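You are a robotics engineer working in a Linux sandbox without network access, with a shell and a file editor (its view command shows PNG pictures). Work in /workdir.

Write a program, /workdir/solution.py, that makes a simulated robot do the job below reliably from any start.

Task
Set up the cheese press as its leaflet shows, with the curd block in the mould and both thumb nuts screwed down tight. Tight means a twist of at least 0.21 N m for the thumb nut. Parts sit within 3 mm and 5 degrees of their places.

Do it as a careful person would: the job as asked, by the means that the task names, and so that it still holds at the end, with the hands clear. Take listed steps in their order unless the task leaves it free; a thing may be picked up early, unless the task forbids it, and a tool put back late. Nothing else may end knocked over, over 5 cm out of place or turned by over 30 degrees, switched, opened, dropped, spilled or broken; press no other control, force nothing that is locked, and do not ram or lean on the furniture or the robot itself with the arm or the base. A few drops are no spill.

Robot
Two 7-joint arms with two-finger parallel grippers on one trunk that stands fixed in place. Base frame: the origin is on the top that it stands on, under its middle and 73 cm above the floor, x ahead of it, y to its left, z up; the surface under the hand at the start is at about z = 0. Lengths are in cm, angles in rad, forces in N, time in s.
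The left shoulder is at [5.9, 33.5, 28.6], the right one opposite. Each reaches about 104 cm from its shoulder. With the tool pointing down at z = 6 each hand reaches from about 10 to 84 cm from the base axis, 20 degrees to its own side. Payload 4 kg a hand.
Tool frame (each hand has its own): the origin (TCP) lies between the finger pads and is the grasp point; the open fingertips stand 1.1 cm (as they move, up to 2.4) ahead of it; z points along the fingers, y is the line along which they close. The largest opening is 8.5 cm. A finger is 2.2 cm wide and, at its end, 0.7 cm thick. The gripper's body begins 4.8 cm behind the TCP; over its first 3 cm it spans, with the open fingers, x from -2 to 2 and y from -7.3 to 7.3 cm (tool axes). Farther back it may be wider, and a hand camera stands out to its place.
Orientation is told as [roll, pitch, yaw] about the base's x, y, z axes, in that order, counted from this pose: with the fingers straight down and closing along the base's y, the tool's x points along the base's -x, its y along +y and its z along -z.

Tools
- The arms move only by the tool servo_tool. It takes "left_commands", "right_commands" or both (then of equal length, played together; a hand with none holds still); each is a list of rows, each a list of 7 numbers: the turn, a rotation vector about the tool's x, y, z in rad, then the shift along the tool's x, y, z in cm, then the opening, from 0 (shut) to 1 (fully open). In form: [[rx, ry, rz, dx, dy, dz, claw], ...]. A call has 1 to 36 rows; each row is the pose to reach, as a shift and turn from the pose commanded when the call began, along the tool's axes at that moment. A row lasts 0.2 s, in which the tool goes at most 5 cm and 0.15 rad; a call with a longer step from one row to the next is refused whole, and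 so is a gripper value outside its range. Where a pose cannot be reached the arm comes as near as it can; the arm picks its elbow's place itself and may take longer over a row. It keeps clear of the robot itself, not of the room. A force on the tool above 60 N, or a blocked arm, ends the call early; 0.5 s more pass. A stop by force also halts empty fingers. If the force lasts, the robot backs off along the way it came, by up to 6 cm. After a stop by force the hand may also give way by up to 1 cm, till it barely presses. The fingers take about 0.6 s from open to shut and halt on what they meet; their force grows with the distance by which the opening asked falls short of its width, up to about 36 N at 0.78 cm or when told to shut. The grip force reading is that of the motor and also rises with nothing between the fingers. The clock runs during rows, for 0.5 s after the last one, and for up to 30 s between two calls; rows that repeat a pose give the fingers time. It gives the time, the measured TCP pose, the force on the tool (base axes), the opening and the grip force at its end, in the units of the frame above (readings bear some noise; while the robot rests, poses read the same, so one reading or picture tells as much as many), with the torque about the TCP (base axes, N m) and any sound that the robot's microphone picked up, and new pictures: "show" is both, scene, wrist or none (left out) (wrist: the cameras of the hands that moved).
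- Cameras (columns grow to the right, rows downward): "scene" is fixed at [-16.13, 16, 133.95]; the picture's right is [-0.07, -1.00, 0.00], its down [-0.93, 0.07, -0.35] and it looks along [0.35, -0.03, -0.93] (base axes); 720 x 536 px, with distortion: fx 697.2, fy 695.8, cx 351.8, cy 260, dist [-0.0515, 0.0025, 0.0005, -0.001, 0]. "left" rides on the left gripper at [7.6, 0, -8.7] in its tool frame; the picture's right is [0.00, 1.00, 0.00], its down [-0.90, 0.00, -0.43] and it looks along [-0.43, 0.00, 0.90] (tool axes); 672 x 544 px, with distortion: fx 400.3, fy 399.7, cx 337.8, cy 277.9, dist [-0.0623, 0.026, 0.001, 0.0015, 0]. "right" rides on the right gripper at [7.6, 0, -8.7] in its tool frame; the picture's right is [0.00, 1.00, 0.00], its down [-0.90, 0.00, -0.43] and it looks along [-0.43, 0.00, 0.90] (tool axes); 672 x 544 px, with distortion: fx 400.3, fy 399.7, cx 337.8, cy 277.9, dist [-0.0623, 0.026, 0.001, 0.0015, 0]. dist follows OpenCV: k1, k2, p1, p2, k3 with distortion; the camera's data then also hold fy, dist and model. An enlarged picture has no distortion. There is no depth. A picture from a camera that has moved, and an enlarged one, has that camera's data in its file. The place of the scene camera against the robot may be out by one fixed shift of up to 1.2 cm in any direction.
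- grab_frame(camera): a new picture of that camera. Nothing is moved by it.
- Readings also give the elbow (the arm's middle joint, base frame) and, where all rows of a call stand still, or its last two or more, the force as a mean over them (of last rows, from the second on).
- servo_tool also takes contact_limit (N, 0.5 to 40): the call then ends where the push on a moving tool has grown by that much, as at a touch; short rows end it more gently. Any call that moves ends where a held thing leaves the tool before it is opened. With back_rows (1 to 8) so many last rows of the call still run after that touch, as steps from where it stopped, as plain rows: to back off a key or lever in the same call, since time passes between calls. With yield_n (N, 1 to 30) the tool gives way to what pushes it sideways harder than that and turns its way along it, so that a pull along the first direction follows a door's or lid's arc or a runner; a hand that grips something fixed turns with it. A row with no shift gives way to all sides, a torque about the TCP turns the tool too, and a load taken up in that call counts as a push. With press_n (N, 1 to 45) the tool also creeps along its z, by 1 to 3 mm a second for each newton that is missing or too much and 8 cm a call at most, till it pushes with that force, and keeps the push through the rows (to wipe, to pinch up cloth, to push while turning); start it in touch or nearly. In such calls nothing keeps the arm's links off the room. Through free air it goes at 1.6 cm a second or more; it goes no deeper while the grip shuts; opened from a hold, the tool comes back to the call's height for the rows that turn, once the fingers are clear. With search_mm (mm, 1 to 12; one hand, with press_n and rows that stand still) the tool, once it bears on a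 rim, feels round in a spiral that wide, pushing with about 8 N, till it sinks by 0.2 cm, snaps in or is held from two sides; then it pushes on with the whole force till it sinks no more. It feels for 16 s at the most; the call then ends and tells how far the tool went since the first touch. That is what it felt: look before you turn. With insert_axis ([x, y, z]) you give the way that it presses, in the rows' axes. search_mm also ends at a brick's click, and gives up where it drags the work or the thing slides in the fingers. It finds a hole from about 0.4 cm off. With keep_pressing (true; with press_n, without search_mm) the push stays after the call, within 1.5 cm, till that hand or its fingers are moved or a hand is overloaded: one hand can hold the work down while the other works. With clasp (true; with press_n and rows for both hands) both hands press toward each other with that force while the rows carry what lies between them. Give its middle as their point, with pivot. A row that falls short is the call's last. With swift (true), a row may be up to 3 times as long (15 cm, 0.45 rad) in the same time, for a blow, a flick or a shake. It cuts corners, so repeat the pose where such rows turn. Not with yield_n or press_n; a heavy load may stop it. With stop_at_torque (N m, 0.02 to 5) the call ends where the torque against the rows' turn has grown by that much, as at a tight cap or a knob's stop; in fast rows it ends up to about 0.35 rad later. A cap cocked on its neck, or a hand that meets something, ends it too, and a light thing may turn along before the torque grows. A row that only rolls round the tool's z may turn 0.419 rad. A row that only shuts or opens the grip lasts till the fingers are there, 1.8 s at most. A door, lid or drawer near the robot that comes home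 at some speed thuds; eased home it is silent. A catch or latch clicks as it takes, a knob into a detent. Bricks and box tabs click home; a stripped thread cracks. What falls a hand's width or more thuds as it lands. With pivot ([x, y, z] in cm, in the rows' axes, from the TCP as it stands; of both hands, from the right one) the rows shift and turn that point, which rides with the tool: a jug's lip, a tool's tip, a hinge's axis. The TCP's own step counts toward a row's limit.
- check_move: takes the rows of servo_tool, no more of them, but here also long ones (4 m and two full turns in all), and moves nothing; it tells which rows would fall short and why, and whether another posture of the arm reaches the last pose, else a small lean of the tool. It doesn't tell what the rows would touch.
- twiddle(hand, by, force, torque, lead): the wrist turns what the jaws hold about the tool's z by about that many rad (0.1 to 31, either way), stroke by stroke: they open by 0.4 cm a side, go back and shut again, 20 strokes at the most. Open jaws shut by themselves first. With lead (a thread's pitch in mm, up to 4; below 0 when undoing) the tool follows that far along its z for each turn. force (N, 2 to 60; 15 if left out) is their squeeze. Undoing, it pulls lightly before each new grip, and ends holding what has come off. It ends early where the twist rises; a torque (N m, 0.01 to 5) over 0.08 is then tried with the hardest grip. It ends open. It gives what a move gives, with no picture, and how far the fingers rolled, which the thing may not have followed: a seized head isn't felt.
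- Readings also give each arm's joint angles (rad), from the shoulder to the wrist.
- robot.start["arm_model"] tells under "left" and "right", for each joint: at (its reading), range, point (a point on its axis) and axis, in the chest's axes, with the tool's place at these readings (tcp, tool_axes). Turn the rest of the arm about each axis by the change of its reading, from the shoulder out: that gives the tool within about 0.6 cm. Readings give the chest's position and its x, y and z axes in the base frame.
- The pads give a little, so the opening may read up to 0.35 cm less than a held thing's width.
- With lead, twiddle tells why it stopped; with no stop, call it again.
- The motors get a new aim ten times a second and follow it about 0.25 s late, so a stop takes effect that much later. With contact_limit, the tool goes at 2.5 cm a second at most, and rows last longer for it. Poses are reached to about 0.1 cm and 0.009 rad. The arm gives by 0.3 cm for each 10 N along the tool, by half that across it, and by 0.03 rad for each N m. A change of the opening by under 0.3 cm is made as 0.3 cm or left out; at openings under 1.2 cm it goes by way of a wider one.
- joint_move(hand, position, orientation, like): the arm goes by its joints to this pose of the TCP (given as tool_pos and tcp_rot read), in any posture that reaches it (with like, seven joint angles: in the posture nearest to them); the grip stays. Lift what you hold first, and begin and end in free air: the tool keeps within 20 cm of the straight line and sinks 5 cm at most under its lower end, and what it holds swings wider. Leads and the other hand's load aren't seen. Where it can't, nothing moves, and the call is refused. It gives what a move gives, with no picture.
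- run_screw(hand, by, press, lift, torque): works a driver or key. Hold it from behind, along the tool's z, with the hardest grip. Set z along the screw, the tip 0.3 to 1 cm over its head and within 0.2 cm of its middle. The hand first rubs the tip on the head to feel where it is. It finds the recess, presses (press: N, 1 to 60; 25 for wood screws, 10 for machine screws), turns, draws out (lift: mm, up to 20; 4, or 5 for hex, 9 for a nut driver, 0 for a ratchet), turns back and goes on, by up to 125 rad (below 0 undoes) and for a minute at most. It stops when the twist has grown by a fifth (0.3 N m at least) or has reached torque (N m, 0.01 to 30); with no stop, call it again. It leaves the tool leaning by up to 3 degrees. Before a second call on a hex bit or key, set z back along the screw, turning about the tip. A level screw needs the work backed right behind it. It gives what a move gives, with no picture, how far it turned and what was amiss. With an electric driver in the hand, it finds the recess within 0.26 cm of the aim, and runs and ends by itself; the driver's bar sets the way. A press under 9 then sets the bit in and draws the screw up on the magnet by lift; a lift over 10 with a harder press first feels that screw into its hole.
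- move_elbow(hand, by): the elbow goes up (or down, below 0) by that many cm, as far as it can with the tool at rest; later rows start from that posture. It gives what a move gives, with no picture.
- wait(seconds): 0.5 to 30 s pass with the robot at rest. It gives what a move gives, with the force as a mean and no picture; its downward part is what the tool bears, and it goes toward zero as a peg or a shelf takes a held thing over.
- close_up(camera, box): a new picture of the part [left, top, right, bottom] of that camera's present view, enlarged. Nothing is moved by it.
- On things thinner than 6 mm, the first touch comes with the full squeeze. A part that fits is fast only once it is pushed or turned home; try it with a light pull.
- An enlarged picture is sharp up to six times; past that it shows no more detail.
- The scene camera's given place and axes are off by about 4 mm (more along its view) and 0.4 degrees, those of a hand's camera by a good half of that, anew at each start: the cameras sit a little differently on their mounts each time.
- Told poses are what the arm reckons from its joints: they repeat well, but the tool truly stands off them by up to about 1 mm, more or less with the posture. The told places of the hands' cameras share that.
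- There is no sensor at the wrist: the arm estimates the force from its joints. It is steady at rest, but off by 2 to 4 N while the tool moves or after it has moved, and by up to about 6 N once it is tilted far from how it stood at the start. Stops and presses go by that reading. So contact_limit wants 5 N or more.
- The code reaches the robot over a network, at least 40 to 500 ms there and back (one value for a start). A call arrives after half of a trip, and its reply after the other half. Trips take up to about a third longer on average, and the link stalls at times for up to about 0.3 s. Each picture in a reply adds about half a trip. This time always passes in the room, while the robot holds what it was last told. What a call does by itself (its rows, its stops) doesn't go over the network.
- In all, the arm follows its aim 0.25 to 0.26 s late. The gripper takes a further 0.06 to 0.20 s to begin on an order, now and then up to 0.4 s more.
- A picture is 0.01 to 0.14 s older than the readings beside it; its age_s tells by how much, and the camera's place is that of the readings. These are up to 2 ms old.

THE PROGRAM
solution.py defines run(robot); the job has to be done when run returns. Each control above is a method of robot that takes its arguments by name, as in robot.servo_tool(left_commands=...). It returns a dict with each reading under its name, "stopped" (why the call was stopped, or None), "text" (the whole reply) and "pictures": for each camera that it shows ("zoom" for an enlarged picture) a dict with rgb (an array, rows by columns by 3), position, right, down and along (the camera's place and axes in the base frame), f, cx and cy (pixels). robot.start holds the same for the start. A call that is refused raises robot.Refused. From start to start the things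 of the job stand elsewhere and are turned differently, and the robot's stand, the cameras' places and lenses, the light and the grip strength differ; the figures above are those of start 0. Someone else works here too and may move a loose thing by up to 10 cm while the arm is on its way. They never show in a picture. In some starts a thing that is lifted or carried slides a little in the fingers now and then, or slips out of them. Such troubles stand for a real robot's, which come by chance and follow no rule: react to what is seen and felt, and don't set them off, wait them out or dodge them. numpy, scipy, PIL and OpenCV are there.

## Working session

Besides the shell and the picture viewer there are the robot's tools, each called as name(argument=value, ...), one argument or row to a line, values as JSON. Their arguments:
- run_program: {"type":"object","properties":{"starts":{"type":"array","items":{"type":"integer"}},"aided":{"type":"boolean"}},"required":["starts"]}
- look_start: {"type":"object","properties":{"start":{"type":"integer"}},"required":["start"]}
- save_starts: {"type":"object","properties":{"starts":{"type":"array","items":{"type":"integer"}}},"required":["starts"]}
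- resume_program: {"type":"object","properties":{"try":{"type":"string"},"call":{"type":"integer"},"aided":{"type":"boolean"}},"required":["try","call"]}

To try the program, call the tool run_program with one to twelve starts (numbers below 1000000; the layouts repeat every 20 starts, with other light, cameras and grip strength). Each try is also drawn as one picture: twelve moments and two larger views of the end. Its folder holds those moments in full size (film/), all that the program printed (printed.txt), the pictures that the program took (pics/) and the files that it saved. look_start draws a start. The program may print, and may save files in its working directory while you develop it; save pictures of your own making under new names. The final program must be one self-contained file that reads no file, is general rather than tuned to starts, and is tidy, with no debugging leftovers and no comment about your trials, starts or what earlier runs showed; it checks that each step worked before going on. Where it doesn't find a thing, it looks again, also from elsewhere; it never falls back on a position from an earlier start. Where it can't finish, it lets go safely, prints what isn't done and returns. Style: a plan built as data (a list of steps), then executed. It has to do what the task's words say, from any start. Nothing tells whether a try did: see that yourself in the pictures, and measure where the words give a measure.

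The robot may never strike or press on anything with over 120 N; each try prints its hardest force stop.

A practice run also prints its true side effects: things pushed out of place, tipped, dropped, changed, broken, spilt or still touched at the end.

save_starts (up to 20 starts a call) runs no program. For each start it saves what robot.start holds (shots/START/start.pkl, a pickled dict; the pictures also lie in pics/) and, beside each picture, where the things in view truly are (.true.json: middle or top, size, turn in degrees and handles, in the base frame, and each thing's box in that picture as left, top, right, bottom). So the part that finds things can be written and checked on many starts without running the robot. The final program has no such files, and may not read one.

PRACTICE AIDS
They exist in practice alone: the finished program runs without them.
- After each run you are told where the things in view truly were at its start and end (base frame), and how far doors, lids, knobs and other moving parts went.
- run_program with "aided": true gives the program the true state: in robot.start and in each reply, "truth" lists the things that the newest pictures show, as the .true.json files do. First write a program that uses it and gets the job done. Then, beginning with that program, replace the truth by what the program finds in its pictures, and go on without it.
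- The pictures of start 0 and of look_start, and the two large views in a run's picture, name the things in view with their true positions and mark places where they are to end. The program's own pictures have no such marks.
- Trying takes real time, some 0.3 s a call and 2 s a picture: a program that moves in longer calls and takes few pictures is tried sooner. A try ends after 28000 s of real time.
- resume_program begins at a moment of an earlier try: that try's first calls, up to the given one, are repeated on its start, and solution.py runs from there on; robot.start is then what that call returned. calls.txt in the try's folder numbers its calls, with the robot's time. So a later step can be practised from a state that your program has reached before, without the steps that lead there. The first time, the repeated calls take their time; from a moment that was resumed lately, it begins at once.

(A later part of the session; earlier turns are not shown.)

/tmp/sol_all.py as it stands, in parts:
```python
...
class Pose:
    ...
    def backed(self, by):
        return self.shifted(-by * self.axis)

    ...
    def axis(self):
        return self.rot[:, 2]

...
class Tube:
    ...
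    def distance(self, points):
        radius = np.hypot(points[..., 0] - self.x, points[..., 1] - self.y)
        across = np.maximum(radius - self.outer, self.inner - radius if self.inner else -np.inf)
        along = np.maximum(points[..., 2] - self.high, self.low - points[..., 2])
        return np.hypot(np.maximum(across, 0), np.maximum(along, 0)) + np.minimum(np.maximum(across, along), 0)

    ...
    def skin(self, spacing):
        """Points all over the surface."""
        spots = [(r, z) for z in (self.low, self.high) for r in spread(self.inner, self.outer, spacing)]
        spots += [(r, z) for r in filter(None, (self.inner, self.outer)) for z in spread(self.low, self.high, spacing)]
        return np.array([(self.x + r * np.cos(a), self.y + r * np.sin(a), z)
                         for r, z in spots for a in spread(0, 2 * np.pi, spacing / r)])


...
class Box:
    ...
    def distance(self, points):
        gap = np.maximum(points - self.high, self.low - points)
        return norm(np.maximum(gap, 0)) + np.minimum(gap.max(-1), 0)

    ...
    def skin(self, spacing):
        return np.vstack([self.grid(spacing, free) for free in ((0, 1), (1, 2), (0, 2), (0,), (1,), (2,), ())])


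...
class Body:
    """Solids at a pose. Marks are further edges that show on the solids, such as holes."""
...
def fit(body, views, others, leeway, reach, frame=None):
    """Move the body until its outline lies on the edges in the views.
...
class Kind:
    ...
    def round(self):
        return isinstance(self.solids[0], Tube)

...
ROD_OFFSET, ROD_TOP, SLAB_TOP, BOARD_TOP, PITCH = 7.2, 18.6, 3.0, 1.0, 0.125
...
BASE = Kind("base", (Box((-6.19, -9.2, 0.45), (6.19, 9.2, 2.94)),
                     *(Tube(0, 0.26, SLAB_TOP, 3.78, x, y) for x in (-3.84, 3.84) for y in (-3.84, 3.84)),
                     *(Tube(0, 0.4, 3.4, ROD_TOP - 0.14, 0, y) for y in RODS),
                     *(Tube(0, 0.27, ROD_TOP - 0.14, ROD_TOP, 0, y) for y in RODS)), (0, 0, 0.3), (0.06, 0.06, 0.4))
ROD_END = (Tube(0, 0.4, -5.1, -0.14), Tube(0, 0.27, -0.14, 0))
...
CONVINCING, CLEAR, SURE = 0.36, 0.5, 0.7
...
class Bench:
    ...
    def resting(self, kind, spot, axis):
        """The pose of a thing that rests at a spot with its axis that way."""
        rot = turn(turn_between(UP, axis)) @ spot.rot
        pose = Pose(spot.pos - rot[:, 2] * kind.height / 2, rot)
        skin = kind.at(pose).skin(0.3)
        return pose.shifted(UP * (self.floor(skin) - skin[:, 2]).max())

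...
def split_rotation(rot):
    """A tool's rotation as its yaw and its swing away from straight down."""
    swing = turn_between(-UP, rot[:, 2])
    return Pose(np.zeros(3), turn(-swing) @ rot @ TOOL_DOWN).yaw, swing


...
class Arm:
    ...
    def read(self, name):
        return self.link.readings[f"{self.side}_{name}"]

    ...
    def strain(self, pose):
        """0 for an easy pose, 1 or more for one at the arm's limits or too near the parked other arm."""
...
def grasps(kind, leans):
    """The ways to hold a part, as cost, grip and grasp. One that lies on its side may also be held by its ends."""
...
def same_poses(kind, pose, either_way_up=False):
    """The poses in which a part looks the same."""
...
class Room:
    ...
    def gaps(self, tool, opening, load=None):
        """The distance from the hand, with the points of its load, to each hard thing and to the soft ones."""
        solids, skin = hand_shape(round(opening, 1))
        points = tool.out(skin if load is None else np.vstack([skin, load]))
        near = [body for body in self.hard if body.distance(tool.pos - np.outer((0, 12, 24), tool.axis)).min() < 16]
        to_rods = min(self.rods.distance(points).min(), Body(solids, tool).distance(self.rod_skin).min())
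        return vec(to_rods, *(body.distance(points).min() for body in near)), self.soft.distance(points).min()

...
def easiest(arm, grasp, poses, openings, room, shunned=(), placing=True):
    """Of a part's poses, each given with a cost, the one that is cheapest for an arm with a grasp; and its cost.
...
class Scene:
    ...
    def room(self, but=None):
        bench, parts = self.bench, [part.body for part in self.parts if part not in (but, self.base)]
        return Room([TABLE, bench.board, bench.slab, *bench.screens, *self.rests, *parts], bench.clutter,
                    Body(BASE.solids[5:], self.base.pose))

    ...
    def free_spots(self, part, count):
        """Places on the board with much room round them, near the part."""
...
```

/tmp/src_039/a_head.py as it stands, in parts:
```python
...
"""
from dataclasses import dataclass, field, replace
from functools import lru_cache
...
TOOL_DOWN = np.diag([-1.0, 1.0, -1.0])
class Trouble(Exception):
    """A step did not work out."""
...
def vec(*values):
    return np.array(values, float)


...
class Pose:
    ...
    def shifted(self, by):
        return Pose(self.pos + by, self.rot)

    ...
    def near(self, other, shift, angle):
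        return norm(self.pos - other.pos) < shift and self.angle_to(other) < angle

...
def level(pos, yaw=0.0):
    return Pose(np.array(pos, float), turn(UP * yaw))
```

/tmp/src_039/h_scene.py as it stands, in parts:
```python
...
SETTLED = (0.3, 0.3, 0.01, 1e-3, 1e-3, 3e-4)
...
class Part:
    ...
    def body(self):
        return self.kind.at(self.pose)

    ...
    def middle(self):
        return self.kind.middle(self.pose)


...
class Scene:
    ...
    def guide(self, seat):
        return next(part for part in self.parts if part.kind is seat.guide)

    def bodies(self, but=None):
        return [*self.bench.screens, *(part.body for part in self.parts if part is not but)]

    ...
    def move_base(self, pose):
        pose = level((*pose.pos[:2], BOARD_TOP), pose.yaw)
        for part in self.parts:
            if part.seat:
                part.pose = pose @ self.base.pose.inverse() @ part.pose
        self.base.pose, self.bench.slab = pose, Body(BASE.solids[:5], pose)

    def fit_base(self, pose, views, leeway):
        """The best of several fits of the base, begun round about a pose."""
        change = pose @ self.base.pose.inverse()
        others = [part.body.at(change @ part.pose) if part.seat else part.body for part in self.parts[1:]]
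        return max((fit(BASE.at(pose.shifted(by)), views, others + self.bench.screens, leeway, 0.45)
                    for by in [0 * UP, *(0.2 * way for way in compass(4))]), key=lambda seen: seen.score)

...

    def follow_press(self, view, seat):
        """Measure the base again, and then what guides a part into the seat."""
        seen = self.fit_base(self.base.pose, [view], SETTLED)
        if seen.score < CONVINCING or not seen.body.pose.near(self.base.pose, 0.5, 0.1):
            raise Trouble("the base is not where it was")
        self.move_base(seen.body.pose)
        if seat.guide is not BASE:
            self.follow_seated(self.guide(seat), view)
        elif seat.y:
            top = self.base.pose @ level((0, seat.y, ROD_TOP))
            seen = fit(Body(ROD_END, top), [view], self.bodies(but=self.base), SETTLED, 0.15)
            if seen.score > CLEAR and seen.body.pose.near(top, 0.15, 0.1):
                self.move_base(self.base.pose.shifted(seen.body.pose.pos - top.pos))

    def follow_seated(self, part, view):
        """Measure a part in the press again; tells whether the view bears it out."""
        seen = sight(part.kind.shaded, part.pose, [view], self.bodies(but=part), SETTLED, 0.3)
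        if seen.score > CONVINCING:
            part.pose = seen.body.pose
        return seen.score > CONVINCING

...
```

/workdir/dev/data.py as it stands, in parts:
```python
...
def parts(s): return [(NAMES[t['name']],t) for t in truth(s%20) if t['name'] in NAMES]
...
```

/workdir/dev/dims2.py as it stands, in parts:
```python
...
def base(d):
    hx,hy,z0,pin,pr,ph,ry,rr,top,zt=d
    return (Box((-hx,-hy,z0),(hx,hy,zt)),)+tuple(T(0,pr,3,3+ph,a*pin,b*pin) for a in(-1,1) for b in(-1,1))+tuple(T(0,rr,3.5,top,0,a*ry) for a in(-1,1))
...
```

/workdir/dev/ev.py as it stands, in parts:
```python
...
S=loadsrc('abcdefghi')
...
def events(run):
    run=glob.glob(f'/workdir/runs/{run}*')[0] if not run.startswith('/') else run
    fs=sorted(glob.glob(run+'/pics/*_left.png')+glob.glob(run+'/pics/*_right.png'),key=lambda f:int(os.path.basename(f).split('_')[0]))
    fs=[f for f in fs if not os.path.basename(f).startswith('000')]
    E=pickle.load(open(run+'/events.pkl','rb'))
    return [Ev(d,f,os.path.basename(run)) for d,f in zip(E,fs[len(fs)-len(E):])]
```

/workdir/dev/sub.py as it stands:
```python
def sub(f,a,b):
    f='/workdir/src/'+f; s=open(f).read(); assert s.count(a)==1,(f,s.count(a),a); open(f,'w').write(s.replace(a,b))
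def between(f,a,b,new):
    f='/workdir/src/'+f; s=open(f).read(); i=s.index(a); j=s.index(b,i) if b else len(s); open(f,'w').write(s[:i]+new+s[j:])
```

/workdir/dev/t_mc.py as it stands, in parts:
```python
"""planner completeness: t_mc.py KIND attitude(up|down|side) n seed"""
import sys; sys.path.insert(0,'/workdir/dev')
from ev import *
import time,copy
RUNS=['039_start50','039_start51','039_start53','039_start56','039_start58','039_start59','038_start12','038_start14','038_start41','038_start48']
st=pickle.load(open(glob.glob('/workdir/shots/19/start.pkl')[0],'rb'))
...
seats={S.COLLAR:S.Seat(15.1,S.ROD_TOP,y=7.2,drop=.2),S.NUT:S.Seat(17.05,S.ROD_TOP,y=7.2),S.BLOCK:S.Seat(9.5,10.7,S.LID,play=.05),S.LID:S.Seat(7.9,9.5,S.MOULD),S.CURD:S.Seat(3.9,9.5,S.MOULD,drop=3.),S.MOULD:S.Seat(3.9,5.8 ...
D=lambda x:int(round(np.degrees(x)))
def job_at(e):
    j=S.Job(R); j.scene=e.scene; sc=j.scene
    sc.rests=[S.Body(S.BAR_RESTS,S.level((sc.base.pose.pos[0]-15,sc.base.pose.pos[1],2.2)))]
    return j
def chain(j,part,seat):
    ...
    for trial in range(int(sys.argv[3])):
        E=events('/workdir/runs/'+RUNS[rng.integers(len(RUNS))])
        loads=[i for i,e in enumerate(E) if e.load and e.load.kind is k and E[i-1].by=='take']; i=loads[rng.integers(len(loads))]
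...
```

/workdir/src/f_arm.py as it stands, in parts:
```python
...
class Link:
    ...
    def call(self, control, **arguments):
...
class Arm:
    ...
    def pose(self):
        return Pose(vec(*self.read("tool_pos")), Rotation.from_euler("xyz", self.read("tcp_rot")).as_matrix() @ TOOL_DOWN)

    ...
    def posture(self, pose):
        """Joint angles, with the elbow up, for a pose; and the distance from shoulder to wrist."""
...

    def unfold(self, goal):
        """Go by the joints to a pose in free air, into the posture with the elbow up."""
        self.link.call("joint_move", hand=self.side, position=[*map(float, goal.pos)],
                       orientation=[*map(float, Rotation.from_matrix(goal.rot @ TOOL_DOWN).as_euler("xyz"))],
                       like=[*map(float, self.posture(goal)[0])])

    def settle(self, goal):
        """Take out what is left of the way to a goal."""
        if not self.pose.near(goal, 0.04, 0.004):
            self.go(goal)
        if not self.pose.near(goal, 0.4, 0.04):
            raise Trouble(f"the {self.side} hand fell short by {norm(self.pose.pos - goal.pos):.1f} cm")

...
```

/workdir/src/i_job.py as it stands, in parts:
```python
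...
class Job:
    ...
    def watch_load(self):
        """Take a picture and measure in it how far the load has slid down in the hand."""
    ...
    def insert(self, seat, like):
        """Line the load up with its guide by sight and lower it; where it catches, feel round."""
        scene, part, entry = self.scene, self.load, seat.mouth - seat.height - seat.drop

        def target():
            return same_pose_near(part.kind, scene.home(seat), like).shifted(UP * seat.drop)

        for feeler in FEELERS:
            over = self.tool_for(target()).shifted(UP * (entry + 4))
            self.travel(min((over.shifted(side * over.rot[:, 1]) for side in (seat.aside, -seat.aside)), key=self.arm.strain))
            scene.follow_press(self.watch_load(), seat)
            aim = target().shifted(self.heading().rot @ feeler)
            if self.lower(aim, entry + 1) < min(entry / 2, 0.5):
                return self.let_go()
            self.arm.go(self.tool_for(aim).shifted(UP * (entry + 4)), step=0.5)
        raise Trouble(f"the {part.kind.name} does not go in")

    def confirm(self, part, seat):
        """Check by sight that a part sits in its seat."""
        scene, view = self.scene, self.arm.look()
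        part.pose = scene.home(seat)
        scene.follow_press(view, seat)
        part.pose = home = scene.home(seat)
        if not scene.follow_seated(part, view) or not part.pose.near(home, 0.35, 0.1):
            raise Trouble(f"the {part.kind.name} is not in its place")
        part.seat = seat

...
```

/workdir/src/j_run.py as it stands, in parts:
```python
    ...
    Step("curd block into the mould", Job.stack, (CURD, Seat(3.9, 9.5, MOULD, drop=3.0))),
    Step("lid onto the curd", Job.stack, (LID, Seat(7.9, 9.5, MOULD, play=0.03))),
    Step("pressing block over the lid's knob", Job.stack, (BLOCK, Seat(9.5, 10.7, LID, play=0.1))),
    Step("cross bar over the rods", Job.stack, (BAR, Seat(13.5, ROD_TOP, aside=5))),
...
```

```bash
cd /workdir && cat > /tmp/e.py <<'E'
import sys; sys.path.insert(0,'/workdir/dev')
from sub import *
between('h_scene.py','    def follow_press(self','    def follow_seated','''    def follow_press(self, view, seat):
        """Measure the base again, and the end of the rod if the seat is on one."""
        seen = self.fit_base(self.base.pose, [view], SETTLED)
        if seen.score < CONVINCING or not seen.body.pose.near(self.base.pose, 0.5, 0.1):
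            raise Trouble("the base is not where it was")
        self.move_base(seen.body.pose)
        if seat.y:
            top = self.base.pose @ level((0, seat.y, ROD_TOP))
            seen = fit(Body(ROD_END, top), [view], self.bodies(but=self.base), SETTLED, 0.15)
            if seen.score > CLEAR and seen.body.pose.near(top, 0.15, 0.1):
                self.move_base(self.base.pose.shifted(seen.body.pose.pos - top.pos))

    def follow_guide(self, view, seat):
        """Measure again the part that guides another into the seat, since that may have pushed it."""
        if seat.guide is not BASE:
            self.follow_seated(self.guide(seat), view)

''')
sub('i_job.py','''            scene.follow_press(self.watch_load(), seat)
''','''            view = self.watch_load()
            scene.follow_press(view, seat)
            if feeler.any():
                scene.follow_guide(view, seat)
''')
sub('i_job.py','''        scene.follow_press(view, seat)
        part.pose = home''','''        scene.follow_press(view, seat)
        scene.follow_guide(view, seat)
        part.pose = home''')
sub('j_run.py','MOULD, play=0.03','MOULD, play=0.15')
sub('j_run.py','LID, play=0.1)','LID, play=0.15)')
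between('f_arm.py','    def unfold(self','    def settle','''    def unfold(self, goal):
        """Go by the joints to a pose in free air, into the posture with the elbow up, if the arm finds a way."""
        with suppress(Trouble):
            self.link.call("joint_move", hand=self.side, position=[*map(float, goal.pos)],
                           orientation=[*map(float, Rotation.from_matrix(goal.rot @ TOOL_DOWN).as_euler("xyz"))],
                           like=[*map(float, self.posture(goal)[0])])

''')
sub('a_head.py','from dataclasses','from contextlib import suppress\nfrom dataclasses')
E
python /tmp/e.py; ./build.sh; cat > /tmp/t3.py <<'E'
import sys; sys.path.insert(0,'/workdir/dev')
from t_mc import *
for run,k,p,ax in (('038_start14',S.COLLAR,(22,-10.6),(.707,-.707,0)),('039_start58',S.COLLAR,(18.9,6.1),(-.966,.259,0)),('038_start48',S.NUT,(32.5,6.6),(.707,-.707,0))):
    E=events('/workdir/runs/'+run)
    for i in [i for i,e in enumerate(E) if e.load and e.load.kind is k and E[i-1].by=='take']:
        e=E[i-1]; j=job_at(e); part=e.parts[E[i].parts.index(E[i].load)]; sc=j.scene
        part.pose=sc.bench.resting(k,S.level((*p,0)),S.vec(*ax)); sk=part.body.skin(.4)
        print(run,i,[(n,round(b.distance(sk).min(),1)) for n,b in [(q.kind.name,q.body) for q in e.parts if q is not part]+[('rests',sc.rests[0]),('board',sc.bench.board)] if b.distance(sk).min()<5],part.middle.round(1))
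E
python /tmp/t3.py
```

```text
1689 solution.py
038_start14 39 [('thumb nut', np.float64(0.1)), ('board', np.float64(0.0))] [ 22.  -10.6   2.2]
038_start14 43 [('thumb nut', np.float64(0.1)), ('board', np.float64(0.0))] [ 22.  -10.6   2.2]
039_start58 36 [('board', np.float64(0.8))] [18.9  6.1  1.2]
039_start58 40 [('board', np.float64(0.8))] [18.9  6.1  1.2]
038_start48 52 [('base', np.float64(0.1)), ('whey dish', np.float64(4.5)), ('draining stand', np.float64(4.9)), ('rests', np.float64(3.8)), ('board', np.float64(0.0))] [32.5  6.6  2.6]
038_start48 56 [('base', np.float64(0.2)), ('whey dish', np.float64(4.6)), ('draining stand', np.float64(5.0)), ('rests', np.float64(3.8)), ('board', np.float64(0.0))] [32.5  6.6  2.6]
```

```bash
cd /workdir && cat > /tmp/t3.py <<'E'
import sys; sys.path.insert(0,'/workdir/dev')
from t_mc import *
run,k,p,ax=('039_start58',S.COLLAR,(18.9,6.1),(-.966,.259,0))
E=events('/workdir/runs/'+run); i=36
e=E[i-1]; j=job_at(e); part=e.parts[E[i].parts.index(E[i].load)]; sc=j.scene
part.pose=sc.bench.resting(k,S.level((*p,0)),S.vec(*ax)); room=sc.room(but=part)
starts=[(s,0) for s in S.same_poses(k,part.pose,True)]
for cost,grip,grasp in S.grasps(k,None):
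    for arm in j.arms:
        c,s=S.easiest(arm,grasp,starts,(grip.width,grip.width+grip.room),room,placing=False)
        if np.isfinite(c): print(arm.side,D(grasp.tilt),grip.width,round(c,1),180-D((s@grasp).tilt))
print([ (s.pos.round(0)) for s in sc.free_spots(part,4)])
t0=time.time(); print(chain(j,part,seats[k]),time.time()-t0)
E
python /tmp/t3.py
```

```text
[array([39., -3.,  1.]), array([24., 39.,  1.]), array([34., 41.,  1.]), array([42., 47.,  1.])]
['FAIL'] 37.74144458770752
```

```bash
cd /workdir && cat >> /tmp/t3.py <<'E'
E
python - <<'E'
s=open('/tmp/t3.py').read(); s=s[:s.index('for cost,grip')]+'''
print(sc.bench.board.pose.pos,D(sc.bench.board.pose.yaw))
for cost,grip,grasp in S.grasps(k,None):
    for st_,_ in starts:
        tool=st_@grasp
        if tool.axis[2]<-.9 and (grip.width<2 or abs(tool.axis[2])>.99):
            print(D(grasp.tilt),grip.width,180-D(tool.tilt),D(S.split_rotation(tool.rot)[0]),[round(max(a.strain(w) for w in (tool,tool.backed(9))),1) for a in j.arms],room.gaps(tool,grip.width+grip.room)[0].round(2),room.gaps(tool,grip.width)[0].round(2).min())
'''
open('/tmp/t3.py','w').write(s)
E
python /tmp/t3.py | head -12
```

```text
[ 3.66827713e+01  1.90046826e+01 -1.25871919e-03] 1
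90 2.4 0 -15 [np.float64(1.2), np.float64(0.4)] [15.62  0.57 -0.19 11.94  4.72  3.23  4.15  4.54] 0.04
90 2.4 0 165 [np.float64(1.2), np.float64(0.4)] [12.73  0.57 -0.19  9.72  5.75  3.23  4.14  4.54] 0.04
90 2.4 0 165 [np.float64(1.2), np.float64(0.4)] [12.74  0.57 -0.19  9.74  5.74  3.23  4.15  4.54] 0.04
90 2.4 0 -15 [np.float64(1.2), np.float64(0.4)] [15.6   0.57 -0.19 11.93  4.72  3.23  4.14  4.54] 0.04
90 1.18 15 75 [0, np.float64(1.9)] [16.17  0.29 -0.42  3.67  6.48  2.21  2.92] -0.03
90 1.18 0 75 [np.float64(1.2), np.float64(1.7)] [15.24  0.56 -0.44  9.58  5.46  6.4   3.23  2.78] 0.01
90 1.18 15 75 [np.float64(1.5), np.float64(1.8)] [13.78  0.29 -0.42  8.65  6.72  5.32  4.2   2.16] 0.03
90 1.18 15 -105 [np.float64(1.1), np.float64(1.9)] [16.17  0.29 -0.42  3.67  6.48  2.21  2.92] -0.03
90 1.18 0 -105 [np.float64(1.2), np.float64(0.3)] [14.68  0.56 -0.44  9.58  5.46  6.4   3.23  2.78] 0.01
90 1.18 15 -105 [np.float64(1.2), 0] [13.78  0.29 -0.42  8.65  6.72  5.32  4.2   2.16] 0.03
90 1.18 15 -105 [np.float64(1.1), np.float64(1.9)] [16.17  0.29 -0.42  3.67  6.48  2.21  2.92] -0.03
```

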